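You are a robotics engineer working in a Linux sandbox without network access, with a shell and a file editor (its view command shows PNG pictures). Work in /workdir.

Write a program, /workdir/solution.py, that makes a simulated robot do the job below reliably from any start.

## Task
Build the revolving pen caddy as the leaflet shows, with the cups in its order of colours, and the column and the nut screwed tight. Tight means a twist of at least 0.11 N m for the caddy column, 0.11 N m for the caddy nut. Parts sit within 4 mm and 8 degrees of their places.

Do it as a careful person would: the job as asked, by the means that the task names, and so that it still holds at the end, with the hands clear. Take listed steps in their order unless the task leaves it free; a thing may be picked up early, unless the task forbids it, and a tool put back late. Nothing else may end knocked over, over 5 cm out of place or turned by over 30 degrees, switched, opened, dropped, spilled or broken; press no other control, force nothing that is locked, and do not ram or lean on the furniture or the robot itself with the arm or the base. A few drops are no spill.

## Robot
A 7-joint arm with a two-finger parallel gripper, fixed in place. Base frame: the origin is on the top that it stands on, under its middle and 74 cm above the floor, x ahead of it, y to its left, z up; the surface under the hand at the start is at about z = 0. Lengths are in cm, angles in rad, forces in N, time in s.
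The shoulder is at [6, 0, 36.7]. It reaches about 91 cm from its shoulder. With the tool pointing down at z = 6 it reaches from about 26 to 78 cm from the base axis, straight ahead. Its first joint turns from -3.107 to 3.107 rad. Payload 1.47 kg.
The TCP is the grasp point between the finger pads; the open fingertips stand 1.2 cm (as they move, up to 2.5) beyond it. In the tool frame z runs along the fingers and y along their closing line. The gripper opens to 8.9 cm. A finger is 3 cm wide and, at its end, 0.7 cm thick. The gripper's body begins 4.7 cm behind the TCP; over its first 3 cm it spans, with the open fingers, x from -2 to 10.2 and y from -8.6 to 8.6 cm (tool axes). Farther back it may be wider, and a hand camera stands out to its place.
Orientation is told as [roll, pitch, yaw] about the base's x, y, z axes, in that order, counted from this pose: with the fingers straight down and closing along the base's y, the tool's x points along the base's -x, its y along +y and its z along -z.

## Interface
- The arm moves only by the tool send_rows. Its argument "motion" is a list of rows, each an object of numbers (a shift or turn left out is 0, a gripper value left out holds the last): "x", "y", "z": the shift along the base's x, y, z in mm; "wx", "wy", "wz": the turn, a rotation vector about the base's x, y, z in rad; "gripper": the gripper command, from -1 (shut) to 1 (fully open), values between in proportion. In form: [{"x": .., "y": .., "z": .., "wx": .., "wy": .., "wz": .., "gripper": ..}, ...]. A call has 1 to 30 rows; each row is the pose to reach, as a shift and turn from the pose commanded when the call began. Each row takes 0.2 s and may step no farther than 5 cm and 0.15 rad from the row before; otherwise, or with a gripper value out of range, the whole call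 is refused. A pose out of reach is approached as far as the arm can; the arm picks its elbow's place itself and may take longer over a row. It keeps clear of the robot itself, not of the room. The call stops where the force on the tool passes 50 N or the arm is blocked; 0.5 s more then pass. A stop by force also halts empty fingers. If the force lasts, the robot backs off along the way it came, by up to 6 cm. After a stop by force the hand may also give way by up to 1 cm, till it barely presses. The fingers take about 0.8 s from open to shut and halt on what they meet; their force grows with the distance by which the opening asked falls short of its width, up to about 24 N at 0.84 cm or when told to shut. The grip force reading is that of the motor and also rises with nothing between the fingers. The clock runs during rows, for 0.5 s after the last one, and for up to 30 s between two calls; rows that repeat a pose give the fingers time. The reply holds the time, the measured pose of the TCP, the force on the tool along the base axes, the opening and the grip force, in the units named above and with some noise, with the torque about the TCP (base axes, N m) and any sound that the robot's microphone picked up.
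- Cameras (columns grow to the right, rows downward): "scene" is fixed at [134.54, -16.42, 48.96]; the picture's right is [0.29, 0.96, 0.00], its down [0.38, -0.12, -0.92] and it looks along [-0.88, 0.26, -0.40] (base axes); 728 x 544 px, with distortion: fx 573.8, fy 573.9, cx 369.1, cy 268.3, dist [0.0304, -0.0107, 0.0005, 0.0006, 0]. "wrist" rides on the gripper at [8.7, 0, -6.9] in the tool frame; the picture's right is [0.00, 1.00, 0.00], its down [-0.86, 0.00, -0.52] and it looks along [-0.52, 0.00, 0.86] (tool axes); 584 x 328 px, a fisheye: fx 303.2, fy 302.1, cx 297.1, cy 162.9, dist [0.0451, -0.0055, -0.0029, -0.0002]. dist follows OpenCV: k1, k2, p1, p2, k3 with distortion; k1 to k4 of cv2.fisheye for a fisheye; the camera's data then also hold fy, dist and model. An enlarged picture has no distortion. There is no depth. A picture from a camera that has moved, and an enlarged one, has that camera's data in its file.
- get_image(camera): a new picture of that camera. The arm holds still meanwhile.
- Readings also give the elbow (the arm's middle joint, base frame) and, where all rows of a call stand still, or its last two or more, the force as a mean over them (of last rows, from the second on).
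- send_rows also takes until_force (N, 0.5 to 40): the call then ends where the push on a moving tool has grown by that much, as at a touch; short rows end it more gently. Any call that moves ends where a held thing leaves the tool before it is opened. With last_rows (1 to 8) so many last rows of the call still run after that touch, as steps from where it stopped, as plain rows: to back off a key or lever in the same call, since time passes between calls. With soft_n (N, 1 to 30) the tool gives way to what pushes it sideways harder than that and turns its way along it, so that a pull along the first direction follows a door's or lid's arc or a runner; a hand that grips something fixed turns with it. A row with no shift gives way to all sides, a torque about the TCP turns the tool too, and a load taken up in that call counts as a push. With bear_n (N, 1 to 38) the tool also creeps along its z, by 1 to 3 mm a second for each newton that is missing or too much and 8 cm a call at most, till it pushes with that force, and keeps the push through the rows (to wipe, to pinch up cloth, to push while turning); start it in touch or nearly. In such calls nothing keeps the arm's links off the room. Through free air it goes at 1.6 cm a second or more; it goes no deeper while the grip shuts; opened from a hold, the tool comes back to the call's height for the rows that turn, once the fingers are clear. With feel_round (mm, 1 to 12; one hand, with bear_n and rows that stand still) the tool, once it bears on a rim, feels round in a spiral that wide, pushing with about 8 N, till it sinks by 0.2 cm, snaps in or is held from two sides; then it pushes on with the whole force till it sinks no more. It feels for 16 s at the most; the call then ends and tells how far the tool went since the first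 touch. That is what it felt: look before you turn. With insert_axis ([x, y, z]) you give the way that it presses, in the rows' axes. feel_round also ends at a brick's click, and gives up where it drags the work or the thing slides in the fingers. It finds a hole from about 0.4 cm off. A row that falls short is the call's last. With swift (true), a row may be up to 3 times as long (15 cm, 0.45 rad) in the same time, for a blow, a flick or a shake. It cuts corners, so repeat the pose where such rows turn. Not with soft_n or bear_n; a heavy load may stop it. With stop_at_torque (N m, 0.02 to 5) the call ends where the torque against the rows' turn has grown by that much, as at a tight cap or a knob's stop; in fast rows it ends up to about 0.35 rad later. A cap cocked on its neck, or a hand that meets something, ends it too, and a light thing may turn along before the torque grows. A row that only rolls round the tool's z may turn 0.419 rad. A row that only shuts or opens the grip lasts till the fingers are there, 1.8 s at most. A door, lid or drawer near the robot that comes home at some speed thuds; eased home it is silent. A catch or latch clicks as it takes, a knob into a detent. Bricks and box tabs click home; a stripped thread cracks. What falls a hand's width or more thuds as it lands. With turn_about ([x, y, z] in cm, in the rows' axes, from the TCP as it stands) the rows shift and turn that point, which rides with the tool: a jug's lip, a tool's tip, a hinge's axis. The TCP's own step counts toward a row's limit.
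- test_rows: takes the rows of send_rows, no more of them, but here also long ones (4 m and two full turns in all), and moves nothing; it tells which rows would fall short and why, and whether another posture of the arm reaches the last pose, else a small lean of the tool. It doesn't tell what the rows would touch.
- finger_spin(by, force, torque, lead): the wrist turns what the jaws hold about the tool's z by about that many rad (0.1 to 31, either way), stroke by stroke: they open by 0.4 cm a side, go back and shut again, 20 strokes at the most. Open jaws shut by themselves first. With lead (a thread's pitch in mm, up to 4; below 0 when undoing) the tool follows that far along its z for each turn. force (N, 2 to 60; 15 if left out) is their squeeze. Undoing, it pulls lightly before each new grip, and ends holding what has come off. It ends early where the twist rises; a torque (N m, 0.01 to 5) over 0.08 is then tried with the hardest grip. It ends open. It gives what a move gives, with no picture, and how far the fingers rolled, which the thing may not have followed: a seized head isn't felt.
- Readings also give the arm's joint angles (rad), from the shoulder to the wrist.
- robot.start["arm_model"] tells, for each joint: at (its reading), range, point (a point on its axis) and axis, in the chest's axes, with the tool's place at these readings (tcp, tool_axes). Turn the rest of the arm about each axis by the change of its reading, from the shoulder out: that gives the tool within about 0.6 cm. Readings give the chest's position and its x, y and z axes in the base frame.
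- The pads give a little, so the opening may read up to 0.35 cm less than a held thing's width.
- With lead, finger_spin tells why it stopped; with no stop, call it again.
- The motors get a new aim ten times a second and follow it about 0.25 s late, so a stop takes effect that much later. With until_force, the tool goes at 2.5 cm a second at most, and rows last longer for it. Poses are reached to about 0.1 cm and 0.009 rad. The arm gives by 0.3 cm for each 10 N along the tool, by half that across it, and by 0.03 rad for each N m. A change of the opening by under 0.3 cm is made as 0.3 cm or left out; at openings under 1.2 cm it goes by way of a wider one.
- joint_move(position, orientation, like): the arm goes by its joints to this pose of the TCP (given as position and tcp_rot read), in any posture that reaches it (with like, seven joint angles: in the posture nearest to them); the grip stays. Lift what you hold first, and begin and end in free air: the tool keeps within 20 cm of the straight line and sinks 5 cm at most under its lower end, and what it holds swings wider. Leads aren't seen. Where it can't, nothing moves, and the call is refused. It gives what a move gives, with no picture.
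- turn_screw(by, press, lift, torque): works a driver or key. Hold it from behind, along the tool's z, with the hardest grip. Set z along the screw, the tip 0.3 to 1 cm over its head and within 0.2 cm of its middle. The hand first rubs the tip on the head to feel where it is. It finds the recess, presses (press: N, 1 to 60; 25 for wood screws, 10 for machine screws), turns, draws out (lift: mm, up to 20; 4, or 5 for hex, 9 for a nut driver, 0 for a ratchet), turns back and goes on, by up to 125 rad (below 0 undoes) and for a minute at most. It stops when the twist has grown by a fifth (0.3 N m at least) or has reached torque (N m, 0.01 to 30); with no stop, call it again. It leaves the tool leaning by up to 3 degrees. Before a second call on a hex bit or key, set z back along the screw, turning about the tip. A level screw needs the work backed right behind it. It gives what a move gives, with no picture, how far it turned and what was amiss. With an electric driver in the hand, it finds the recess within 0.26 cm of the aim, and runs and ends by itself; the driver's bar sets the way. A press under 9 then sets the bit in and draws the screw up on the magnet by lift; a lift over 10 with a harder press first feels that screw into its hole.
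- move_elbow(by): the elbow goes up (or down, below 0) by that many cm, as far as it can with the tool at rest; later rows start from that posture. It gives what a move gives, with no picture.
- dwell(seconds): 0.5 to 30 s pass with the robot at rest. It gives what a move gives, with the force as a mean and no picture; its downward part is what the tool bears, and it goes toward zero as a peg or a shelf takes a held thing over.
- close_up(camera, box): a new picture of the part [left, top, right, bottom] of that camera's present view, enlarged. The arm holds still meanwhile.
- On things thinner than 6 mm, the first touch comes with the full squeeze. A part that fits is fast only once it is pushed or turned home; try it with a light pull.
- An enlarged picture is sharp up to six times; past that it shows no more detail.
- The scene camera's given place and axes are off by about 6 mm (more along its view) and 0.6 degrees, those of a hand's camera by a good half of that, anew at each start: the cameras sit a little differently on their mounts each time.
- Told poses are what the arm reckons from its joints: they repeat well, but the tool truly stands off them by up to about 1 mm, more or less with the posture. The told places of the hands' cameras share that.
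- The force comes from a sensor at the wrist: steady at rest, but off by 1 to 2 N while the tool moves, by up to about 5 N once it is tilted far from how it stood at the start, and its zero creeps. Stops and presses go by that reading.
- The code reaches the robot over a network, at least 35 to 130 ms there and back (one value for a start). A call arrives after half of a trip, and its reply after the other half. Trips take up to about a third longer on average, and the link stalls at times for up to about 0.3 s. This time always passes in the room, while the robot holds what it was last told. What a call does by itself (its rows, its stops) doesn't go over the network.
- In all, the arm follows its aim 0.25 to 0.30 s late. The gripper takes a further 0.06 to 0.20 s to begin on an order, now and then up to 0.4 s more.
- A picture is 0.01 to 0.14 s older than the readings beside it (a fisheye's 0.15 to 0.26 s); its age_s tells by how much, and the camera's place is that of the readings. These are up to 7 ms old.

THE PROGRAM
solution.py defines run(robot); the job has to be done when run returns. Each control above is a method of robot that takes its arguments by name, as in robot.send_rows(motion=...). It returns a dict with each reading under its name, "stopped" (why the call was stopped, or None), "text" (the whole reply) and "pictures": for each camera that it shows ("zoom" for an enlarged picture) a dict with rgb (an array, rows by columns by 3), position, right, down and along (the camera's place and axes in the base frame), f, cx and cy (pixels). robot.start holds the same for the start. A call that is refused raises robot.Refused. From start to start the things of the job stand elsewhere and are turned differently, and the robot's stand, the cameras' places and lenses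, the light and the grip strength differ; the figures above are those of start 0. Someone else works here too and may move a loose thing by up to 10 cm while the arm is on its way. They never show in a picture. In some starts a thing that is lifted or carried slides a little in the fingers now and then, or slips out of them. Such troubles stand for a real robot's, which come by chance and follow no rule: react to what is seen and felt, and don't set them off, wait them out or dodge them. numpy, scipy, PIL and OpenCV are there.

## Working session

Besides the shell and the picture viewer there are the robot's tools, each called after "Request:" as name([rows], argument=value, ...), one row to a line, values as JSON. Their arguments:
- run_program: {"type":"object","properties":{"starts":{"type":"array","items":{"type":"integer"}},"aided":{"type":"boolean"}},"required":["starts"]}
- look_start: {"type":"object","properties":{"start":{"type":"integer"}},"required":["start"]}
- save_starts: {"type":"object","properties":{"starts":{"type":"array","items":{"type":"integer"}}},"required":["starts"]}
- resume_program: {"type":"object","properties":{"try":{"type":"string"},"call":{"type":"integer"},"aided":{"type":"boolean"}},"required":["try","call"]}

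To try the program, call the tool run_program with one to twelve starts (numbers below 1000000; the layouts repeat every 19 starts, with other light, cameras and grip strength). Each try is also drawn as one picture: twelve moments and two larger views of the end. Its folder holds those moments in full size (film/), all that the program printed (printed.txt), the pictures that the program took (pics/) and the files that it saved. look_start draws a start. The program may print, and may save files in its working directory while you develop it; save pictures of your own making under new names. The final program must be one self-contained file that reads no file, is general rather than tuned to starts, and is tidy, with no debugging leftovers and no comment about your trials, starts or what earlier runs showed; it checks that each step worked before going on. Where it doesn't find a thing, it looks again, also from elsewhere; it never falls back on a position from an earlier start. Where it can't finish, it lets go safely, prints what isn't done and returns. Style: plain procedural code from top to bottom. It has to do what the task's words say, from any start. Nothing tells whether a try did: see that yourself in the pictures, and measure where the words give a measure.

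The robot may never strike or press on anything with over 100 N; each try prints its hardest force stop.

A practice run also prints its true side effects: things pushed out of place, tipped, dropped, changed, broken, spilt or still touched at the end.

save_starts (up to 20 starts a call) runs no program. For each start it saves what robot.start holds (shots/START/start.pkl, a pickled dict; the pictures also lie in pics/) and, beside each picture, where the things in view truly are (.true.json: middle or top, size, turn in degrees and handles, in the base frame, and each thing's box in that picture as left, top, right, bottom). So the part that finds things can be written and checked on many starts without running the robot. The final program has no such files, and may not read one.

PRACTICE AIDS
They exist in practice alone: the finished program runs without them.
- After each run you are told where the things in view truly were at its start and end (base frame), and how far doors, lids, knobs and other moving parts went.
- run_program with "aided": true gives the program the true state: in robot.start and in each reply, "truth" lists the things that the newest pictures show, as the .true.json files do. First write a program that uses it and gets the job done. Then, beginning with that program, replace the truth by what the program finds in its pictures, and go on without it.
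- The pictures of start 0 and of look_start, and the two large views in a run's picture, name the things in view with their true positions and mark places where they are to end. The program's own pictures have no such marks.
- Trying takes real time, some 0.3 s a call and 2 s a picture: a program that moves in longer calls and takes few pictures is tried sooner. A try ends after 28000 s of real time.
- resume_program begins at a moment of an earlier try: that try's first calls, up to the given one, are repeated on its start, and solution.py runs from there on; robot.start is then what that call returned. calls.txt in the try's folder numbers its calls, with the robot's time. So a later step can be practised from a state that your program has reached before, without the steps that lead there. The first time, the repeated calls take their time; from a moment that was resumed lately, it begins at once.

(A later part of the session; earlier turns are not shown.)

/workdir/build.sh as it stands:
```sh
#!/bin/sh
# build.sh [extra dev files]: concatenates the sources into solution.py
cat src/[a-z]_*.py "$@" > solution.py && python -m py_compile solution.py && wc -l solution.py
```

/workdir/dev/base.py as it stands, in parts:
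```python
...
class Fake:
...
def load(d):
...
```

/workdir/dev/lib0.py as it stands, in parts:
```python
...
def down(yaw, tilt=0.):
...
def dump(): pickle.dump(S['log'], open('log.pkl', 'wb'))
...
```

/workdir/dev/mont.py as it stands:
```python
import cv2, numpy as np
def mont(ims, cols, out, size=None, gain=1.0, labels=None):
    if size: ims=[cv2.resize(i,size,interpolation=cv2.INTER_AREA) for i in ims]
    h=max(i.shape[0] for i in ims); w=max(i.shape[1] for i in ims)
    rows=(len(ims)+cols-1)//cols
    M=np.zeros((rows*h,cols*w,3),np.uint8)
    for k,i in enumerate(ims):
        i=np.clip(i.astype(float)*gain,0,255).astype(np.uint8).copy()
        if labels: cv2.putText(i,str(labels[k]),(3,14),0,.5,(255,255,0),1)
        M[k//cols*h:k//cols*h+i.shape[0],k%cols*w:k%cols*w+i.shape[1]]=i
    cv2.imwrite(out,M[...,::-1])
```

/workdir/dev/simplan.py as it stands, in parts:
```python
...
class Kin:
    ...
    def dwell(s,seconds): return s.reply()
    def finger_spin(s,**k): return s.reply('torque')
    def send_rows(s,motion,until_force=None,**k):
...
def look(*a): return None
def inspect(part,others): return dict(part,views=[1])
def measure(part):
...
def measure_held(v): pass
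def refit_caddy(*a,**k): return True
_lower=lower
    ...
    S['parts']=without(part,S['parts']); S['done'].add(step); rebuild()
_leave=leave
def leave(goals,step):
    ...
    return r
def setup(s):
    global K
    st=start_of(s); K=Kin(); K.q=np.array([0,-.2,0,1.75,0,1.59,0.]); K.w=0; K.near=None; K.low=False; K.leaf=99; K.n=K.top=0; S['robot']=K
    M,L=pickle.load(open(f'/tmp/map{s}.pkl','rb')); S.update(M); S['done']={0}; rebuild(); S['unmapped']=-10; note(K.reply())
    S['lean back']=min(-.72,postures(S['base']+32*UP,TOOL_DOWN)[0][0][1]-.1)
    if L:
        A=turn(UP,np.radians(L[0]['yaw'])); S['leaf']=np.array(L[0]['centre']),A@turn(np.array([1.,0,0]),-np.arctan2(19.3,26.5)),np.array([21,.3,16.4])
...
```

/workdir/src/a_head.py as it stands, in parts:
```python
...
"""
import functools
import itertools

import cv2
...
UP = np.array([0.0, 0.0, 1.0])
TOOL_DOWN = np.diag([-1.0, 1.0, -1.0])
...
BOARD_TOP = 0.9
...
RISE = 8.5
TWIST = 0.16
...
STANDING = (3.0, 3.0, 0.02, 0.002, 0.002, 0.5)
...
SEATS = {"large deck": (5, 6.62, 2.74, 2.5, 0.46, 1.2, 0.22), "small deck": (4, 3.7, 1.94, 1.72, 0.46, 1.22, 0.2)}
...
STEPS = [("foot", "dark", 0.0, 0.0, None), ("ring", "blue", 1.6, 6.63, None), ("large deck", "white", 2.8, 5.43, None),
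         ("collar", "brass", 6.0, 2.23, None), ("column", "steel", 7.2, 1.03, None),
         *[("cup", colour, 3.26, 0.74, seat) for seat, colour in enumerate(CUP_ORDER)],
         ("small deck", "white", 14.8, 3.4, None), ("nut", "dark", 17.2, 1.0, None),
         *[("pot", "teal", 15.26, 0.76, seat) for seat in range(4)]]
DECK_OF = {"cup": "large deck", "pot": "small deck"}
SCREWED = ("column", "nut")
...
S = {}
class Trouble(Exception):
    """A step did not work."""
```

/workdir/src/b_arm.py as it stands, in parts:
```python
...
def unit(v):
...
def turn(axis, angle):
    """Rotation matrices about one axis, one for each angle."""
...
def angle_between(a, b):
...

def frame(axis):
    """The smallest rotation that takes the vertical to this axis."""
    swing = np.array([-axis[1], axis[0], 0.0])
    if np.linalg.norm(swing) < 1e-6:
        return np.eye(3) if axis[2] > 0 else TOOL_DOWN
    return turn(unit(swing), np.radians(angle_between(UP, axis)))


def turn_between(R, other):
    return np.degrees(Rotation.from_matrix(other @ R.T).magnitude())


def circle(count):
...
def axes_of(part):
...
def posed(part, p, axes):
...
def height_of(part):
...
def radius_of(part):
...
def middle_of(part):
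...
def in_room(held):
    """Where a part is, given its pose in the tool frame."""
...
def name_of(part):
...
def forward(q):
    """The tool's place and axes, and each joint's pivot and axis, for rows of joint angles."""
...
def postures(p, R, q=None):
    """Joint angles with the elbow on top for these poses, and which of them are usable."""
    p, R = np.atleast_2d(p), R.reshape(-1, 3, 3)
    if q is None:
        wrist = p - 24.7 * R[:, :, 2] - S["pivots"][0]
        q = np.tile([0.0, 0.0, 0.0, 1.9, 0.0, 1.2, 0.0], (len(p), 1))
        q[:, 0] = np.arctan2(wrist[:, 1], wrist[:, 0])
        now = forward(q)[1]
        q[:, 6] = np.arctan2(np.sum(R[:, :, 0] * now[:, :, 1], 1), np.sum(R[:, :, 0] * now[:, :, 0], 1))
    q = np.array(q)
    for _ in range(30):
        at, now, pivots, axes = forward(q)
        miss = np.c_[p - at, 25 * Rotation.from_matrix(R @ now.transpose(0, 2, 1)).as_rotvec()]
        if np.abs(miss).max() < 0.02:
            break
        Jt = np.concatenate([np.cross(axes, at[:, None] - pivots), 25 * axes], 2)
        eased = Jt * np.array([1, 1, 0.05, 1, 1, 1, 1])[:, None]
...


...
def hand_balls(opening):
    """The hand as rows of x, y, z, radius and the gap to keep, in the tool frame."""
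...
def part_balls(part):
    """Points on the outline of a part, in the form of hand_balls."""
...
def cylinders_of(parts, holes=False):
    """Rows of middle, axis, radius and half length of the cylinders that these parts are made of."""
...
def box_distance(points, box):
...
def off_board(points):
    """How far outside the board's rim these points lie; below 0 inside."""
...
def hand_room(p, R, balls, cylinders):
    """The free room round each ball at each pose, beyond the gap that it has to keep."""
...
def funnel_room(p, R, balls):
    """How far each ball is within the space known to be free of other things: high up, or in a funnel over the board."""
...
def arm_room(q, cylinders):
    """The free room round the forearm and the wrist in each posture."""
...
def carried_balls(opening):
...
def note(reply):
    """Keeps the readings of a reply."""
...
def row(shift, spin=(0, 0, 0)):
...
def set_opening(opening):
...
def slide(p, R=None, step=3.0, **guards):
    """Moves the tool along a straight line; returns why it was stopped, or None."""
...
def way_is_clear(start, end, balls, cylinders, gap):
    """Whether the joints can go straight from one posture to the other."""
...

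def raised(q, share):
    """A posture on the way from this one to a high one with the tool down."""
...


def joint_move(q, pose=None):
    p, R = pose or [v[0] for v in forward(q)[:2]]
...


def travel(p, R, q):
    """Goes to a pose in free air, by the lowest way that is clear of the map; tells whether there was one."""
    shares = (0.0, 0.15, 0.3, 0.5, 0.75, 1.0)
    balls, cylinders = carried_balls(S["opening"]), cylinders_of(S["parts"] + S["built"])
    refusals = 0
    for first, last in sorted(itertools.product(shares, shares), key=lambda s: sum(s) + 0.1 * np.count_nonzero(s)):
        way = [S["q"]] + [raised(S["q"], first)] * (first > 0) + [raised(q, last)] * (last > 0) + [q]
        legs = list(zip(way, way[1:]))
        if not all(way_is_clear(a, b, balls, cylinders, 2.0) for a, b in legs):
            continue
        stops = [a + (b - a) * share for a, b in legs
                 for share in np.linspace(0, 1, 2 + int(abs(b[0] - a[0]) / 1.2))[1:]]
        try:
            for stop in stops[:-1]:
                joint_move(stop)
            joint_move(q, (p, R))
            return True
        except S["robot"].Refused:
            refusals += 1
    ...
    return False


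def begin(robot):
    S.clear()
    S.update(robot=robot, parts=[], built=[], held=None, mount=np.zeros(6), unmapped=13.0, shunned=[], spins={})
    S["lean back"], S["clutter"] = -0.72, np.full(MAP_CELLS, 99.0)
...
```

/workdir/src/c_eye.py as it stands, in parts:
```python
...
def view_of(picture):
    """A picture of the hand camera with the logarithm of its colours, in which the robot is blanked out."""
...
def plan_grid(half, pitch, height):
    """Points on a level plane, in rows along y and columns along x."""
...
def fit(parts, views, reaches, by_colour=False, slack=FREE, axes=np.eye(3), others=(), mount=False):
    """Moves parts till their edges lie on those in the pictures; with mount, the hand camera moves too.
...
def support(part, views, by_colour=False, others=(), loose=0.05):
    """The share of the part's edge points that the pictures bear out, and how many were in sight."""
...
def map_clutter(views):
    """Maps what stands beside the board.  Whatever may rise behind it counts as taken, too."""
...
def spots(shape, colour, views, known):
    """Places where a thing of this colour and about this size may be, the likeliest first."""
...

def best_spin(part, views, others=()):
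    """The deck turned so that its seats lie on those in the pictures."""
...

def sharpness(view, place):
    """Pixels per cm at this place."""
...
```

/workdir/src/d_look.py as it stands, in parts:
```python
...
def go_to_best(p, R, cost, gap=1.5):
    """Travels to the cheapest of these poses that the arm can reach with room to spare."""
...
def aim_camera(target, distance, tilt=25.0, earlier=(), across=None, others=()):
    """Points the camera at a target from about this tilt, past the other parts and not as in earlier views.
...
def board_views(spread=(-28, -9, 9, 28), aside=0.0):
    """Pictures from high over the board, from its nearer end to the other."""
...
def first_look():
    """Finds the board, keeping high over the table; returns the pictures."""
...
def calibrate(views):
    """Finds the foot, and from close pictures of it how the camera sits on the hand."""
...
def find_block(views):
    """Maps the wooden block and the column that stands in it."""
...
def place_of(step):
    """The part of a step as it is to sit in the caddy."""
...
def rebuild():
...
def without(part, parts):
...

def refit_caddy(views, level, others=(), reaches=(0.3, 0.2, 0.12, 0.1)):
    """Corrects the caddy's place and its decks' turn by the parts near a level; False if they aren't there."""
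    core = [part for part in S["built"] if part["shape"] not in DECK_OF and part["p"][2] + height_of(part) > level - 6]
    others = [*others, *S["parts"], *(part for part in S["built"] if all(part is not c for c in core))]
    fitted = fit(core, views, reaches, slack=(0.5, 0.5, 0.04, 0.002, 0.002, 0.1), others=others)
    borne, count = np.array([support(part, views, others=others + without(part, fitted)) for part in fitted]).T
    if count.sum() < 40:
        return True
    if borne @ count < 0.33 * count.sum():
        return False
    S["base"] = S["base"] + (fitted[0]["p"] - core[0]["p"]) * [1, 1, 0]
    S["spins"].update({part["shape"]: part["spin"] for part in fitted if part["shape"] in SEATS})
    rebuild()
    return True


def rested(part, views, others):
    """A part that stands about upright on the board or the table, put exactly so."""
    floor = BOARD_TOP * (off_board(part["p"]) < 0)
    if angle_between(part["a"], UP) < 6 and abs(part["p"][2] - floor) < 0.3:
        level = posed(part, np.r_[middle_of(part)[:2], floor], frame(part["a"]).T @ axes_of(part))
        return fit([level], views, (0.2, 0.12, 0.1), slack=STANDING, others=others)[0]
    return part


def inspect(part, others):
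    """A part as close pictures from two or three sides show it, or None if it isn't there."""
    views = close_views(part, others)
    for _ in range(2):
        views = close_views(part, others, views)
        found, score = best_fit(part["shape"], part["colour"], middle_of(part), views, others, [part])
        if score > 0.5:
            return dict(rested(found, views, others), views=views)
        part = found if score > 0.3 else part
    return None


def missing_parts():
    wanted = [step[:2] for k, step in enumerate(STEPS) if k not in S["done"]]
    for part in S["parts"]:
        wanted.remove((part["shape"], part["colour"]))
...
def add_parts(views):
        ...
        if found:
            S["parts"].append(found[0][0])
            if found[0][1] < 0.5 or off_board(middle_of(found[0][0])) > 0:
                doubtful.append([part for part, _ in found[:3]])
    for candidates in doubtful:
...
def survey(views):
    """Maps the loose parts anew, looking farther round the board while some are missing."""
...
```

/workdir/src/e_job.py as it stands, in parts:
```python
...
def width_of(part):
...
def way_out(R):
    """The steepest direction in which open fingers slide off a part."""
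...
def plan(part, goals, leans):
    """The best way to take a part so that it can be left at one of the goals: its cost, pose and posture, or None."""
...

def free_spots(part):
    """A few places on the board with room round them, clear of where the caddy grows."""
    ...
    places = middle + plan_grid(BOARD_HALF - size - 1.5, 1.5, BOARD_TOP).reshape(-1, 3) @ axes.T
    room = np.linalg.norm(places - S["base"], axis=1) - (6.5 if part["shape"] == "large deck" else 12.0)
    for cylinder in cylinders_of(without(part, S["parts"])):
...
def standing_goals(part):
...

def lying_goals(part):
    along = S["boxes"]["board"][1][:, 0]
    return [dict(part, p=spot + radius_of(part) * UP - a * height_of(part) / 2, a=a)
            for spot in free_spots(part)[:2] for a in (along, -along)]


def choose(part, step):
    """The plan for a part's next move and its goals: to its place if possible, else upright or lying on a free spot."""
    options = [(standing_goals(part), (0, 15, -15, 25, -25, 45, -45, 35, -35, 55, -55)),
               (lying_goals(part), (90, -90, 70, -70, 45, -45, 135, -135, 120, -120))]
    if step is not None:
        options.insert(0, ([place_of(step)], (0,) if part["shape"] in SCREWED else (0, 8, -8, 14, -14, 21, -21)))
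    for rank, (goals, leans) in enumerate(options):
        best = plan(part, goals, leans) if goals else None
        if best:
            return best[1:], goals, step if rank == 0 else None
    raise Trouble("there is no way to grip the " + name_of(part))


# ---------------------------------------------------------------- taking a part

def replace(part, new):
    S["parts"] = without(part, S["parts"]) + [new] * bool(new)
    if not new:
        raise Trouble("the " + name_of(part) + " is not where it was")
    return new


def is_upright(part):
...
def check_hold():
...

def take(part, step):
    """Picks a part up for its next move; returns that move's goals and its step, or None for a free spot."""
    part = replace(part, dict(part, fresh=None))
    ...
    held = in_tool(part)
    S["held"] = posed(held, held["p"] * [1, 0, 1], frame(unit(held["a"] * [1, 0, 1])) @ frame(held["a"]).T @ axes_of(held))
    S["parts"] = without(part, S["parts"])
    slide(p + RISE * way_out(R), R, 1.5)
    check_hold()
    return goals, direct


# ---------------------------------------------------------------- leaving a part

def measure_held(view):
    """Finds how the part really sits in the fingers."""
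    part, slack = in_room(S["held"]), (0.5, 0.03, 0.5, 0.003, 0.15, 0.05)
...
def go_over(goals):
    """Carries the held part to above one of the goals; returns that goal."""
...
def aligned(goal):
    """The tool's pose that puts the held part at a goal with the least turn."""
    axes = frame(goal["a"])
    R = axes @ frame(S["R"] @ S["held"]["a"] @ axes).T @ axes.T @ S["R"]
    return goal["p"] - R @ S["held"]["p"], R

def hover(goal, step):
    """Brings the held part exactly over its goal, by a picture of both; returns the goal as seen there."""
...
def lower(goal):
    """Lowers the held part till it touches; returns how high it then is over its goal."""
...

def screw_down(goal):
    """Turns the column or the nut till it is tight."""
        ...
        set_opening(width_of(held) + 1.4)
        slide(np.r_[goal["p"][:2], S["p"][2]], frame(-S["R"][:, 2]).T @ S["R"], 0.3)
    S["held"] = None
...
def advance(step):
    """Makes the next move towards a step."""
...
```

View /workdir/dev/a.png

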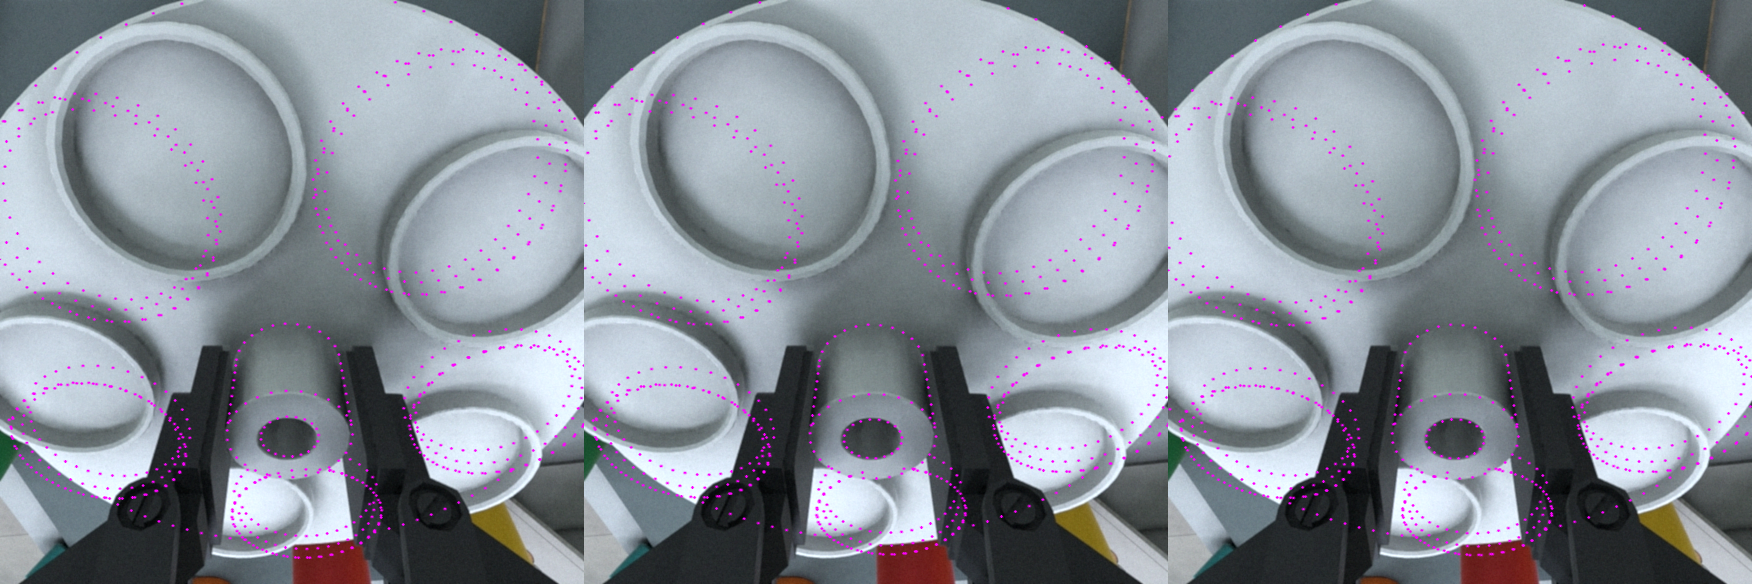

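```bash
cd /workdir; python - <<'E'
import re
p='src/b_arm.py'; s=open(p).read()
old=s[s.index('def frame(axis):'):s.index('def turn_between')]
new='''def swing(start, end):
    """The smallest rotation that takes one direction to another."""
    axis = np.cross(start, end)
    if np.linalg.norm(axis) < 1e-6:
        return np.eye(3) if start @ end > 0 else TOOL_DOWN
    return turn(unit(axis), np.radians(angle_between(start, end)))


def frame(axis):
    return swing(UP, axis)


'''
s=s.replace(old,new)
open(p,'w').write(s)
p='src/e_job.py'; s=open(p).read()
s=s.replace('''frame(unit(held["a"] * [1, 0, 1])) @ frame(held["a"]).T @ axes_of(held))''','''swing(held["a"], held["a"] * [1, 0, 1]) @ axes_of(held))''')
s=s.replace('''    axes = frame(goal["a"])
    R = axes @ frame(S["R"] @ S["held"]["a"] @ axes).T @ axes.T @ S["R"]
''','''    R = swing(S["R"] @ S["held"]["a"], goal["a"]) @ S["R"]
''')
s=s.replace('''frame(-S["R"][:, 2]).T @ S["R"]''','''swing(S["R"][:, 2], -UP) @ S["R"]''')
open(p,'w').write(s)
E
grep -n "frame(" src/*.py | cut -c1-170; ls /tmp/map*.pkl; cat dev/mkmap.py
cat > dev/t27.py <<'E'
__name__='x'; exec(open('dev/simplan.py').read())
_tr=travel
def travel(p,R,q):
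    ok=_tr(p,R,q)
    if not ok:
        balls, cyl = carried_balls(S["opening"]), cylinders_of(S["parts"] + S["built"])
        print('FAIL',S['held'] and name_of(S['held']),S['p'],p,S['q'],q)
        for nm,a,b in (('up',S['q'],raised(S['q'],1)),('across',raised(S['q'],1),raised(q,1)),('down',q,raised(q,1))):
            Q=a+(b-a)*np.linspace(0,1,14)[:,None]; P,RR=forward(Q)[:2]
            print(nm,way_is_clear(a,b,balls,cyl,2.0),hand_room(P,RR,balls,cyl).min(1),arm_room(Q,cyl),funnel_room(P,RR,balls).min(1),sep='\n  ') if not way_is_clear(a,b,balls,cyl,2.0) else 0
        sys.exit()
    return ok
setup(int(sys.argv[1])); OUT=[]
for k in range(24):
    advance(min(set(range(len(STEPS)))-S['done']))
E
(timeout 400 python dev/t27.py 1 & timeout 400 python dev/t27.py 6; wait) 2>&1 | cut -c1-220
```

```text
src/b_arm.py:27:def frame(axis):
src/b_arm.py:41:    return frame(part["a"]) @ turn(UP, part.get("spin", 0.0))
src/b_arm.py:45:    level = frame(axes[:, 2]).T @ axes[:, 0]
src/b_arm.py:165:    points = part["p"] + np.vstack(points) @ frame(part["a"]).T
src/c_eye.py:43:    return [c[:3] + ((c[6] + margin) * circle(20) + (c[7] + margin) * ends).reshape(-1, 3) @ frame(c[3:6]).T
src/d_look.py:51:    R = np.vstack([frame(sight) @ aimed for sight in sights])
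src/d_look.py:176:        level = posed(part, np.r_[middle_of(part)[:2], floor], frame(part["a"]).T @ axes_of(part))
/tmp/map0.pkl
/tmp/map1.pkl
/tmp/map11.pkl
/tmp/map13.pkl
/tmp/map14.pkl
/tmp/map17.pkl
/tmp/map18.pkl
/tmp/map2.pkl
/tmp/map3.pkl
/tmp/map5.pkl
/tmp/map6.pkl
/tmp/map9.pkl
exec(open('dev/base.py').read())
for s in map(int,sys.argv[1:]):
    V,G,T=load_views(f'009_start{s}'); fit_board(V,True); P=true_parts(T); S['done']=set()
    foot=find('foot','dark',V,[])[0][0]; Z=G['caddy foot'][1]
    foot,=fit([foot],Z,(.8,.6,.4,.3,.2,.12,.1),slack=STANDING,mount=True)
    S['base'],S['done']=np.r_[foot['p'][:2],.9],{0}; rebuild()
    find_block(V); c=[p for p in P if p['shape']=='column'][0]
    print(s,'column',S['parts'][0]['p']-c['p'] if S['parts'] else None, round(score_of(S['parts'][0],V,[]),2))
    parts=[]
    for q in P:
        if q['shape']=='foot': continue
        if q['tilt']>3:
            t,vs=[g for g in G.values() if np.linalg.norm(np.array(g[0]['centre'])-q['c'])<1][0]
            q=best_fit(q['shape'],q['colour'],q['c'],vs,[])[0]
        else: q=dict(shape=q['shape'],colour=q['colour'],p=q['p'],a=UP,spin=best_spin(q,V)['spin'] if q['shape'] in SEATS else 0)
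        parts.append(q)
    S['parts']=parts; map_clutter(V)
    L=[t for t in T if t['name']=='leaflet' and 'size' in t]
    pickle.dump(({k:S[k] for k in ('parts','boxes','clutter','base')},L[:1]),open(f'/tmp/map{s}.pkl','wb'))
FAIL yellow cup [39.56 24.39 17.26] [28.6   5.27 20.52] [ 0.66  0.07  0.01  2.48 -0.25  0.56 -1.74] [ 0.28 -0.56  0.    2.9  -0.07  0.93 -0.38]
down
  False
  [ 2.95  1.55  1.29  1.5   3.36  5.87  8.42 11.02 13.61 16.15 18.61 20.99 23.3  25.52]
  [13.26 13.37 13.52 14.19 14.37 14.6  14.87 15.18 15.84 16.17 16.54 16.94 17.94 17.94]
  [11.63 14.56 17.43 20.23 22.95 24.68 24.79 25.   25.31 25.72 26.21 26.79 27.46 28.2 ]
FAIL None [52.43  9.2  28.66] [37.5  12.9  13.41] [ 0.2   0.05 -0.    2.1   0.    0.99 -0.68] [ 0.39 -0.   -0.    2.72  0.    0.43 -1.53]
down
  False
  [ 2.12  2.17  3.62  3.93  5.66  7.47  9.16 11.09 13.43 16.   18.74 21.55 24.41 27.29]
  [24.56 27.24 27.24 26.43 26.33 26.33 26.24 26.24 26.17 25.39 25.39 25.34 25.34 25.33]
  [15.37 15.95 16.7  17.62 18.71 19.95 21.33 22.86 24.51 26.28 28.14 30.1  32.13 34.21]
```

View /workdir/runs/010_start5/film.png

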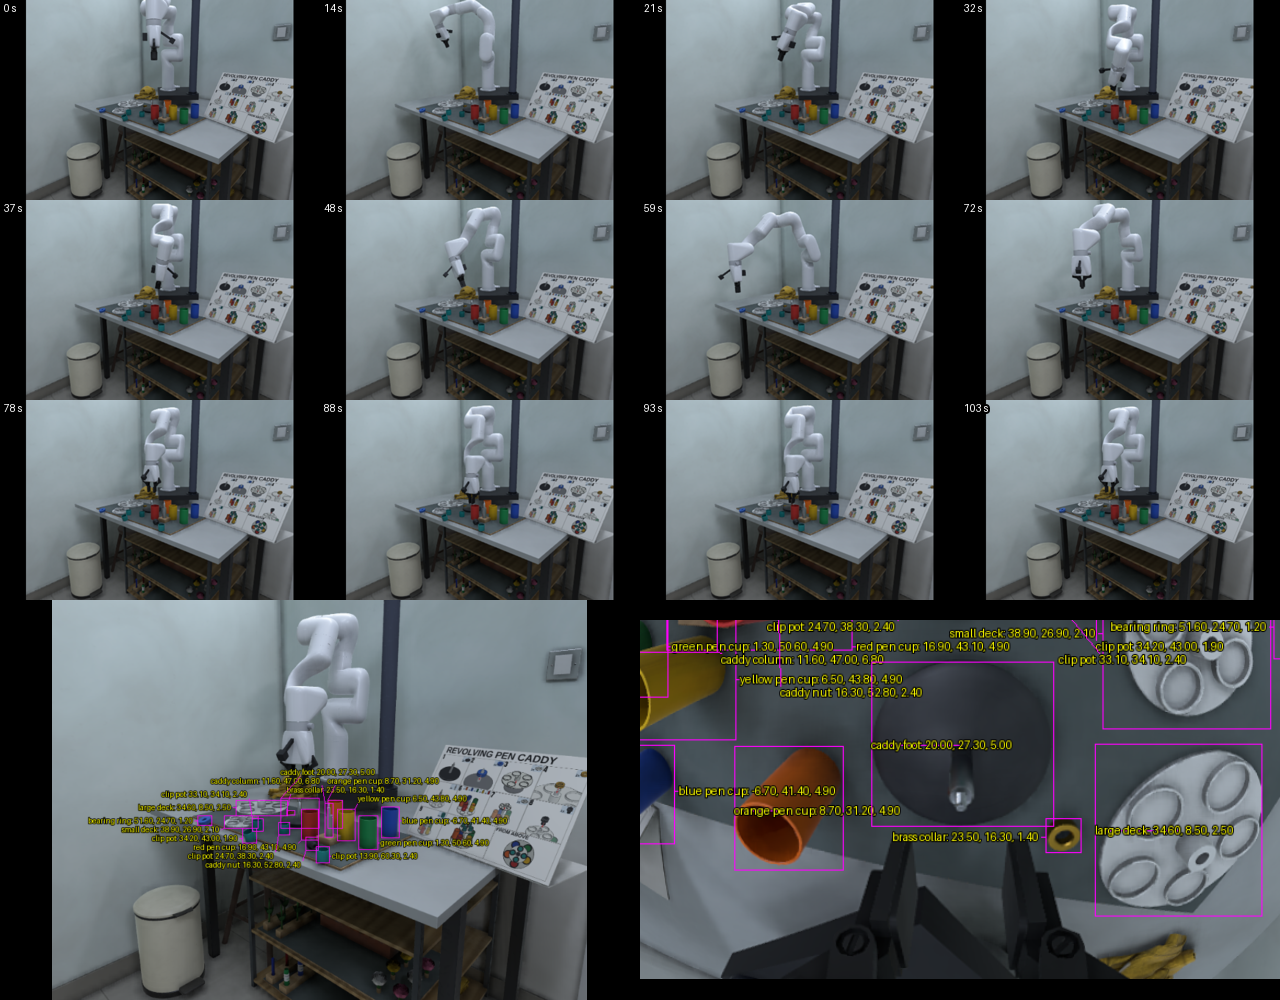

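```bash
cd /workdir; python - <<'E'
p='src/b_arm.py'; s=open(p).read()
old=s[s.index('def raised(q, share):'):s.index('def joint_move')]
new='''def ladder(q):
    """Postures that lead up from this one: straight up at first, then to a high one with the tool down."""
    p, R = [v[0] for v in forward(q)[:2]]
    rises = np.array([3.0, 7.0, 12.0])[:, None] * UP
    above, usable = postures(p + rises, np.tile(R, (3, 1, 1)), np.tile(q, (3, 1)))
    rungs = [q, *above[usable & (np.abs(above - q).max(1) < 1.0) & (p[2] < 35)]]
    high = np.array([q[0], -0.2, 0.0, 1.75, 0.0, 1.59, q[6]])
    return rungs + [rungs[-1] + share * (high - rungs[-1]) for share in (0.25, 0.6, 1.0)]


def shortest_way(q):
    """The postures on the shortest clear way to this one, or None."""
    balls, cylinders = carried_balls(S["opening"]), cylinders_of(S["parts"] + S["built"])
    nodes = np.array(ladder(S["q"]) + ladder(q)[::-1])
    places = forward(nodes)[0]
    ways, reached = [(0.0, [0])], set()
    while ways:
        length, way = heapq.heappop(ways)
        if way[-1] in reached or (len(way) > 1 and not way_is_clear(*nodes[way[-2:]], balls, cylinders, 2.0)):
            continue
        if way[-1] == len(nodes) - 1:
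            return nodes[way]
        reached.add(way[-1])
        for k in range(way[-1] + 1, len(nodes)):
            heapq.heappush(ways, (length + 2 + np.linalg.norm(places[k] - places[way[-1]]), way + [k]))
    return None


'''
s=s.replace(old,new)
old=s[s.index('def travel(p, R, q):'):s.index('def begin')]
new='''def travel(p, R, q):
    """Goes to a pose in free air, keeping clear of all that is on the map; tells whether there was a way."""
    way = shortest_way(q)
    if way is not None:
        stops = [a + (b - a) * share for a, b in zip(way, way[1:])
                 for share in np.linspace(0, 1, 2 + int(abs(b[0] - a[0]) / 1.2))[1:]]
        try:
            for stop in stops[:-1]:
                joint_move(stop)
            joint_move(q, (p, R))
            return True
        except S["robot"].Refused:
            pass
    S["shunned"].append(q)
    return False


'''
s=s.replace(old,new)
s=s.replace('''    S.update(robot=robot, parts=[], built=[], held=None, mount=np.zeros(6), unmapped=13.0, shunned=[], spins={})''',
'''    S.update(robot=robot, parts=[], built=[], done=set(), held=None, spins={})
    S.update(mount=np.zeros(6), unmapped=13.0, shunned=[])''')
open(p,'w').write(s)
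p='src/a_head.py'; s=open(p).read()
s=s.replace('import functools\n','import functools\nimport heapq\n')
open(p,'w').write(s)

p='src/c_eye.py'; s=open(p).read()
old=s[s.index('def best_spin'):s.index('def sharpness')]
new='''def best_spin(deck, views, others=()):
    """The deck turned so that its seats lie on those in the pictures, and no farther than they call for."""
    half = np.pi / SEATS[deck["shape"]][0]
    turned = {angle: dict(deck, spin=deck.get("spin", 0.0) + angle) for angle in [0, *np.arange(-half, half, 0.05)]}
    return turned[max(turned, key=lambda a: support(turned[a], views, others=others, loose=0.15)[0] + 0.02 * (a == 0))]


'''
s=s.replace(old,new)
open(p,'w').write(s)

p='src/d_look.py'; s=open(p).read()
old=s[s.index('def refit_caddy'):s.index('def inspect')]
new='''def refit_caddy(views, level, others=(), reaches=(0.3, 0.2, 0.12, 0.1)):
    """Corrects the caddy's place and its decks' turn by the parts near a level; False if they aren't there."""
    core = [part for part in S["built"] if part["shape"] not in DECK_OF and part["p"][2] + height_of(part) > level - 6]
    others = [*others, *S["parts"], *(part for part in S["built"] if all(part is not c for c in core))]
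    core = [best_spin(part, views, others + without(part, core)) if part["shape"] in SEATS else part for part in core]
    fitted = fit(core, views, reaches, slack=(0.5, 0.5, 0.04, 0.002, 0.002, 0.1), others=others)
    borne, count = np.array([support(part, views, others=others + without(part, fitted)) for part in fitted]).T
    if count.sum() < 40:
        return True
    if borne @ count < 0.33 * count.sum():
        return False
    S["base"] = S["base"] + (fitted[0]["p"] - core[0]["p"]) * [1, 1, 0]
    for deck in (part for part in fitted if part["shape"] in SEATS):
        S["spins"][deck["shape"]] = deck["spin"]
    rebuild()
    return True


def find_caddy(views):
    """Finds the caddy where it stood, or else where its widest part shows in these pictures."""
    widest = max(S["built"], key=radius_of)
    places = [S["base"]] + spots(widest["shape"], widest["colour"], views, [])[:3]
    for place in places + [place + shift for shift in 1.5 * circle(4) for place in places]:
        S["base"] = np.r_[place[:2], BOARD_TOP]
        rebuild()
        if refit_caddy(views, 0.0, reaches=(1.2, 0.8, 0.6, 0.4, 0.3, 0.2)):
            return
    S["base"] = places[0]
    rebuild()


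def rested(part, views, others, within=0.3):
    """A part that stands about upright on the board or the table, put exactly so."""
    floor = BOARD_TOP * (off_board(part["p"]) < 0)
    if angle_between(part["a"], UP) < 6 and abs(part["p"][2] - floor) < within:
        level = posed(part, np.r_[middle_of(part)[:2], floor], swing(part["a"], UP) @ axes_of(part))
        return fit([level], views, np.geomspace(within, 0.1, 4), slack=STANDING, others=others)[0]
    return part


'''
s=s.replace(old,new)
s=s.replace('''            S["parts"].append(found[0][0])
            if found[0][1] < 0.5 or off_board(middle_of(found[0][0])) > 0:
                doubtful.append([part for part, _ in found[:3]])''','''            part = rested(found[0][0], views, S["parts"] + S["built"], 1.4)
            S["parts"].append(part)
            if found[0][1] < 0.5 or off_board(middle_of(part)) > 0:
                doubtful.append([part] + [other for other, _ in found[1:3]])''')
open(p,'w').write(s)

p='src/e_job.py'; s=open(p).read()
old=s[s.index('def lying_goals'):s.index('# ---------------------------------------------------------------- taking a part')]
new='''def lying_goals(part):
    """A few ways in which a part may lie on a free spot so that it can be stood up from there."""
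    parts, goals = S["parts"], []
    for spot, a in itertools.product(free_spots(part), circle(4) @ S["boxes"]["board"][1].T):
        goal = dict(part, p=spot + radius_of(part) * UP - a * height_of(part) / 2, a=a)
        S["parts"] = without(part, parts) + [goal]
        if len(goals) < 3 and plan(goal, standing_goals(goal), (45, -45)):
            goals.append(goal)
    S["parts"] = parts
    return goals


def choose(part, step):
    """The plan for a part's next move and its goals: to its place if possible, else upright or lying on a free spot."""
    options = [(standing_goals, (0, 15, -15, 25, -25, 45, -45, 35, -35, 55, -55)),
               (lying_goals, (90, -90, 70, -70, 45, -45, 135, -135, 120, -120))]
    if step is not None:
        options.insert(0, (lambda _: [place_of(step)], (0,) if part["shape"] in SCREWED else (0, 8, -8, 14, -14, 21, -21)))
    for rank, (goals_of, leans) in enumerate(options):
        goals = goals_of(part)
        best = plan(part, goals, leans) if goals else None
        if best:
            return best[1:], goals, step if rank == 0 else None
    raise Trouble("there is no way to grip the " + name_of(part))


'''
s=s.replace(old,new)
s=s.replace('''np.linalg.norm(places - S["base"], axis=1) - (6.5 if''','''np.linalg.norm(places - building_site(), axis=1) - (10.5 if''')
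s=s.replace('''def free_spots(part):''','''def building_site():
    """Where the foot stands, or else the nearest place on the board where the large deck clears the robot's stand."""
    places = S["base"] + plan_grid((9, 9), 0.25, 0).reshape(-1, 3)
    apart, gap = np.linalg.norm(places - S["base"], axis=1), box_distance(places + 7 * UP, S["boxes"]["stand"])
    if gap[np.argmin(apart)] > 10.2 or len(S["done"]) > 1:
        return S["base"]
    return places[np.argmin(apart + 50 * (gap < 10.8) + 20 * (off_board(places) > -6.5))]


def free_spots(part):''')
s=s.replace('''    """Picks a part up for its next move; returns that move's goals and its step, or None for a free spot."""''',
'''    """Grips a part for its next move; returns that move's goals and its step, or None for a free spot."""''')
s=s.replace('def take(part, step):','def grip(part, step):')
s=s.replace('''    slide(p + RISE * way_out(R), R, 1.5)
    check_hold()
    return goals, direct
''','''    return goals, direct


def lift():
    slide(S["p"] + RISE * way_out(S["R"]), step=1.5)
    check_hold()
''')
old=s[s.index('def screw_down'):]
new='''def screw_down():
    """Turns the column or the nut till it is tight, and tells whether it got so."""
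    held = S["held"]
    S["held"] = None
    if angle_between(S["R"][:, 2], -UP) > 2.5 or np.linalg.norm((S["p"] - S["base"])[:2]) > 0.17:
        set_opening(width_of(held) + 1.4)
        slide(np.r_[S["base"][:2], S["p"][2]], swing(S["R"][:, 2], -UP) @ S["R"], 0.3)
    for _ in range(5):
        reply = note(S["robot"].finger_spin(by=20, force=15, torque=TWIST, lead=1.0))
        if reply["stopped"]:
            return "torque" in reply["stopped"]
    return False


def set_down(goals, step):
    """Carries the held part to one of the goals and lowers it home; returns that goal."""
    goal = go_over(goals)
    allowed = 0.3 + 0.45 * (step is not None and goal["shape"] in SCREWED)
    for attempt in range(3):
        goal = hover(goal, step)
        start, left = S["p"], lower(goal)
        if left > allowed and attempt and step is not None:
            note(S["robot"].send_rows(motion=[row([0, 0, 0])] * 3, bear_n=8, feel_round=4, insert_axis=[0, 0, -1]))
            left = lower(goal)
        if left < allowed:
            return goal
        slide(np.r_[S["p"][:2], start[2]], step=1.0)
    raise Trouble("the " + name_of(goal) + " won't go down")


def let_go(goal, screwed=False):
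    """Leaves the held part at its goal, screwed tight if so told, and draws the hand back; returns the part."""
    part = dict(goal, spin=in_room(S["held"])["spin"], views=None)
    S["parts"].append(part)
    tight = screw_down() if screwed else True
    set_opening(width_of(part) + 0.8)
    S["held"] = None
    slide(S["p"] + 3 * UP, step=0.75)
    slide(S["p"] + (RISE - 3) * UP)
    if not tight:
        raise Trouble("the " + name_of(part) + " did not get tight")
    return part


def seated(part, views, others):
    """The part as the pictures show it, if they show it where it should be; else None."""
    found, = fit([part], views, (0.3, 0.2, 0.12, 0.1), slack=(0.5, 0.5, 0.08, 0.03, 0.03, 0.1), others=others)
    near = np.linalg.norm(found["p"] - part["p"]) < 0.3 and angle_between(found["a"], UP) < 5
    return found if near and support(found, views, others=others)[0] > 0.33 else None


def confirm(part, step):
    """Checks in a picture that a part sits in its place, and counts it in."""
    view = look(middle_of(part), radius_of(part) + 7)
    others = without(part, S["parts"]) + S["built"]
    found = seated(best_spin(part, [view], others) if part["shape"] in SEATS else part, [view], others)
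    if not found:
        raise Trouble("the " + name_of(part) + " does not sit in its place")
    if part["shape"] in SEATS:
        S["spins"][part["shape"]] = found["spin"]
    S["parts"] = without(part, S["parts"])
    S["done"].add(step)
    rebuild()
    refit_caddy([view], part["p"][2])


# ---------------------------------------------------------------- the job

def in_the_way():
    """The loose parts that the foot or the large deck would meet or cover."""
    site = building_site()
    return [part for part in S["parts"] if np.linalg.norm((part_balls(part)[:, :3] - site)[:, :2], axis=1).min()
            < (7.0 if part["shape"] in ("ring", "large deck") else 10.7)]


def shift_foot(site):
    """Lifts the foot a little by its spindle and stands it on the site."""
    set_opening(3.5)
    R = turn(UP, np.arange(12) * np.pi / 6) @ TOOL_DOWN
    low = np.tile(S["base"] + 6.1 * UP, (len(R), 1))
    room = hand_room(low, R, hand_balls(3.5), cylinders_of(S["parts"])).min(1)
    if not go_to_best(low + RISE * UP, R, 20 * np.maximum(1 - room, 0)):
        raise Trouble("there is no clear way to the foot")
    if not refit_caddy([look(S["base"] + 3 * UP, 9.0)], 0.0):
        raise Trouble("the foot is not where it was")
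    if not slide(S["base"] + 6.1 * UP, step=0.5, until_force=5):
        set_opening(0.0)
        note(S["robot"].dwell(seconds=0.5))
        if abs(S["opening"] - 1.4) < 0.4:
            start = S["p"]
            slide(start + 1.2 * UP, step=0.3)
            slide(start + 1.2 * UP + site - S["base"], step=0.4, until_force=15)
            slide(S["p"] - 1.8 * UP, step=0.2, until_force=10)
            S["base"] = S["base"] + (S["p"] - start) * [1, 1, 0]
            rebuild()
        set_opening(3.5)
    slide(S["p"] + RISE * UP)
    if not refit_caddy([look(S["base"] + 3 * UP, 9.0)], 0.0, reaches=(0.8, 0.5, 0.3, 0.2, 0.12, 0.1)):
        raise Trouble("the foot is not where it was put")


def move(part, step):
    """Takes a part to its place in the caddy or, without a step or if that can't be done at once, to a free spot."""
    goals, step = grip(part, step)
    screwed = step is not None and part["shape"] in SCREWED
    started = screwed and np.linalg.norm(in_room(S["held"])["p"] - goals[0]["p"]) < 0.75
    if not started:
        lift()
    part = let_go(goals[0] if started else set_down(goals, step), screwed)
    if step is not None:
        confirm(part, step)


def advance(step):
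    """Makes the next move towards a step."""
    shape, colour = STEPS[step][:2]
    parts = [part for part in S["parts"] if (part["shape"], part["colour"]) == (shape, colour)]
    if shape in ("ring", "large deck") and in_the_way():
        move(in_the_way()[0], None)
    elif building_site() is not S["base"]:
        shift_foot(building_site())
    elif parts:
        move(min(parts, key=lambda part: (not is_upright(part), -part["p"][2] // 5)), step)
    else:
        raise Trouble("the " + name_of(place_of(step)) + " is not to be found")


def check_caddy():
    """Looks at the caddy from all round and counts out any cup or pot that has left its seat."""
    views, middle = [], S["base"] + 10 * UP
    for _ in range(3):
        if aim_camera(middle, 30, 35, views):
            views.append(look(middle, 14.0))
    if views and refit_caddy(views, 0.0):
        for step, part in zip(sorted(S["done"]), S["built"]):
            others = without(part, S["built"])
            if part["shape"] in DECK_OF and support(part, views, others=others)[1] > 40 and not seated(part, views, others):
                S["done"].remove(step)
        rebuild()


def put_down():
    """Gets rid of what the hand holds: on a free spot if it can, else straight below."""
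    if S["held"] and abs(S["opening"] - width_of(S["held"])) < 0.5:
        try:
            lift()
            part = in_room(S["held"])
            let_go(set_down(standing_goals(part) if is_upright(part) else lying_goals(part) + standing_goals(part), None))
        except Trouble:
            while not slide(S["p"] - 10 * UP, step=0.4, until_force=4) and S["p"][2] > 1.5:
                pass
            set_opening(S["opening"] + 1.0)
            slide(S["p"] + RISE * UP)
    S["held"] = None


def look_again():
    """Maps the caddy and the loose parts afresh."""
    set_opening(0.0)
    views = board_views()
    find_caddy(views)
    survey(views)


def steps_left():
    return sorted(set(range(len(STEPS))) - S["done"])


def build():
    """Works through the leaflet's steps; after any trouble it empties the hand and looks again."""
    troubles = 0
    for _ in range(70):
        try:
            advance(steps_left()[0])
            if not steps_left():
                check_caddy()
                if not steps_left():
                    return
                raise Trouble("a part has left its seat")
        except Trouble as trouble:
            troubles += 1
            if troubles > 12:
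                raise
            print("Trying again:", trouble)
            put_down()
            look_again()
    raise Trouble("the work does not get on")


def run(robot):
    begin(robot)
    try:
        views = first_look()
        map_clutter(views)
        calibrate(views)
        find_block(views)
        survey(views)
        map_clutter(views)
        build()
        print("The caddy is built.")
    except Trouble as trouble:
        put_down()
        print("Gave up:", trouble)
        print("Not in place:", ", ".join(name_of(dict(shape=STEPS[k][0], colour=STEPS[k][1])) for k in steps_left()))
'''
s=s.replace(old,new)
open(p,'w').write(s)

p='dev/simplan.py'; s=open(p).read()
old=s[s.index('_leave=leave'):s.index('def setup')]
new='''_sd=set_down
def set_down(goals,step):
    h=S['held']; t1=angle_between(S['R'][:,2],-UP); r=_sd(goals,step); t2=angle_between(S['R'][:,2],-UP)
    if step is None or t1>2 or t2>2: OUT.append('%s%s %.0f>%.0f'%(name_of(h).replace(' ',''),'' if step is not None else '*' if r['a'][2]>.5 else '_',t1,t2))
    return r
def shift_foot(site):
    OUT.append('foot %.1f'%np.linalg.norm(site-S['base'])); S['base']=site; rebuild()
'''
s=s.replace(old,new).replace('range(24)','range(30)')
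open(p,'w').write(s)
E
./build.sh; (timeout 560 python dev/simplan.py 1 5 6 14 3 > /tmp/o1 2>&1 & timeout 560 python dev/simplan.py 17 11 9 13 18 >/tmp/o2 2>&1; wait); cat /tmp/o1 /tmp/o2 | cut -c1-400
```

```text
1645 solution.py
1 cpu 49 moves 49 leaf 9.4 pot* 0>0; greencup_ 2>0; greencup* 35>55; yellowcup 8>8; redcup 8>8; nut* 35>55
5 cpu 41 moves 53 leaf 6.4 pot* 0>0; foot 4.1; ring 18>0; nut_ 1>5; nut* 35>55; pot 20>0
6 cpu 33 moves 54 leaf 12.0 pot* 0>0; pot* 0>0; nut* 45>45; ring 8>8; collar* 25>25; bluecup 21>21; orangecup 21>21
14 cpu 48 moves 51 leaf 99 greencup* 0>0; ring 21>21; largedeck 8>8; nut_ 40>30; nut* 45>45; pot 8>8; pot 19>0
3 cpu 67 moves 56 leaf 7.9 redcup* 0>0; orangecup* 0>0; pot* 0>0; greencup_ 3>0; greencup* 35>55; nut_ 2>0; nut* 35>55
17 cpu 59 moves 53 leaf 7.2 yellowcup* 0>0; ring 7>14; bluecup 14>14; redcup* 25>25; orangecup 14>14; nut_ 12>0; nut* 35>55
11 cpu 50 moves 53 leaf 5.2 foot 4.2; nut* 45>45; pot 21>8; pot_ 7>5; pot* 35>55
9 cpu 59 moves 58 leaf 5.3 yellowcup* 0>0; pot* 0>0; largedeck 8>8; collar* 33>55; greencup 21>21; nut* 36>55; pot* 35>55; pot* 35>55
13 cpu 78 moves 54 leaf 4.4 pot* 0>0; ring 8>8; largedeck 8>8; collar 8>8; redcup_ 31>32; redcup* 35>55; redcup 14>14; orangecup 14>14; nut* 54>35; pot 12>8; pot* 38>55; pot 8>8
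18 cpu 83 moves 51 leaf 9.6 yellowcup* 0>0; ring 8>8; largedeck 8>8; collar 23>8; redcup_ 5>10; redcup* 36>55; redcup 14>14; orangecup 14>14; nut* 44>55; pot 8>8; pot 8>8
```

```bash
cd /workdir; df -h . | tail -1; cat > dev/tail.py <<'E'


# ---- development only: records the replies
import pickle as _pickle, time as _time, traceback as _tb
np.set_printoptions(precision=2, suppress=True, linewidth=200)
_LOG, _SNAP, _EV, _GRID = [], {}, [], {}
def _ev(*a):
    _EV.append('%4d ' % (len(_LOG) - 1) + ' '.join(('%.2f' % x if isinstance(x, float) else str(x)) for x in a))
def _strip(p): return {k: v for k, v in p.items() if k != 'views'} if p else p
def _desc(p): return '%s p%s t%.0f' % (name_of(p), p['p'], angle_between(p['a'], UP)) if isinstance(p, dict) else p
class _Rec:
    def __init__(self, robot):
        self._r, self.start, self.Refused = robot, robot.start, robot.Refused
        _LOG.append(('start', {}, robot.start, 0))
    def __getattr__(self, name):
        def call(**kw):
            try:
                r = getattr(self._r, name)(**kw)
            except self.Refused as e:
                _LOG.append((name, kw, str(e), _time.process_time())); _ev('REFUSED', name, str(e)[:200]); raise
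            keep = dict(r, pictures={c: dict(p, rgb=None) for c, p in r.get('pictures', {}).items()})
            _LOG.append((name, kw, keep, _time.process_time()))
            if name in ('get_image', 'close_up'):
                s = {k: (v.copy() if hasattr(v, 'copy') else v) for k, v in S.items() if k not in ('robot', 'clutter')}
                s.update(parts=[_strip(p) for p in S['parts']], held=_strip(S['held']))
                _SNAP[len(_LOG) - 1] = s
            if r.get('stopped') and 'as much as was asked' not in r['stopped']: _ev('STOP', name, r['stopped'][:200])
            if r.get('sound') or 'sound' in r.get('text', ''): _ev('SOUND', r.get('sound') or r['text'][r['text'].index('sound'):][:90])
            return r
        return call
def _watch(name, say):
    f = globals()[name]
    def g(*a, **k):
        r = f(*a, **k); m = say(r, *a)
        if m is not None: _ev(name, *m)
        return r
    globals()[name] = g
_watch('measure', lambda r, p: (_desc(r), 'moved', middle_of(r) - middle_of(p)))
_watch('inspect', lambda r, p, o: (_desc(p), '->', _desc(r)))
_watch('grip', lambda r, p, s: (name_of(p), 'step', r[1], 'w', S['opening'], 'tilt', angle_between(S['R'][:, 2], -UP), 'held', S['held']['p'], S['held']['a']))
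_watch('measure_held', lambda r, v: (S['held']['p'], S['held']['a'], support(in_room(S['held']), [v], loose=.03)[0]))
_watch('refit_caddy', lambda r, *a: (r, S['base'], np.array(list(S['spins'].values()))))
_watch('lower', lambda r, g: (name_of(g), r, S['force']))
_watch('screw_down', lambda r: (r, S['p'] - S['base']))
_watch('seated', lambda r, p, v, o: (name_of(p), r and (r['p'] - p['p'], round(float(support(r, v, others=o)[0]), 2))))
_watch('survey', lambda r, v: (len(S['parts']), 'missing', missing_parts()))
_watch('travel', lambda r, *a: None if r else ('FAILED', a[0]))
def _init(self, m):
    Exception.__init__(self, m); _ev('TROUBLE', m)
Trouble.__init__ = _init
_la, _n = look_again, [0]
def look_again():
    _n[0] += 1
    if _n[0] > _MAX_TROUBLES: raise RuntimeError('dev limit')
    _la()
_MAX_TROUBLES = 4
_run = run
def run(robot):
    try:
        _run(_Rec(robot))
    except Exception as e:
        _ev(_tb.format_exc()); print(repr(e)[:200])
    finally:
        _LOG[0] = ('start', {}, dict(robot.start), 0)
        _pickle.dump((_LOG, _SNAP, np.float16(S['clutter'])), open('log2.pkl', 'wb'))
        open('events.txt', 'w').write('\n'.join(_EV) + '\n')
        print('done', len(S['done']), 'calls', len(_LOG), 'cpu', round(_time.process_time()))
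E
cat >> dev/base.py <<'E'
def load2(d):
    """loads a run with snapshots; returns log; at(k) restores the state at picture call k and gives its view"""
    global LOG,SNAP,PICS,GRID
    d=glob.glob(f'/workdir/runs/{d}')[0]
    LOG,SNAP,GRID=pickle.load(open(d+'/log2.pkl','rb'))
    files=sorted((f for f in glob.glob(d+'/pics/*.png') if not os.path.basename(f).startswith('000')),key=lambda f:int(os.path.basename(f).split('_')[0]))
    PICS=dict(zip(sorted(SNAP),files)); assert len(files)==len(SNAP),(len(files),len(SNAP))
    r=Fake(); r.start=LOG[0][2]; begin(r); S['clutter']=np.float64(GRID); return LOG
def at(k):
    k=max(j for j in SNAP if j<=k); S.update({a:(b.copy() if hasattr(b,'copy') else b) for a,b in SNAP[k].items()})
    p=dict(list(LOG[k][2]['pictures'].values())[0],rgb=cv2.imread(PICS[k])[...,::-1].copy()); return view_of(p)
def truth_at(k):
    k=max(j for j in SNAP if j<=k); return LOG[k][2].get('truth',[])
def brief(p): return '%s p%s a%s s%.2f'%(name_of(p),p['p'],p['a'],p.get('spin',0)) if p else None
E
./build.sh dev/tail.py
```

```text
/dev/vda        252G  2.3G   79G   3% /
1712 solution.py
```

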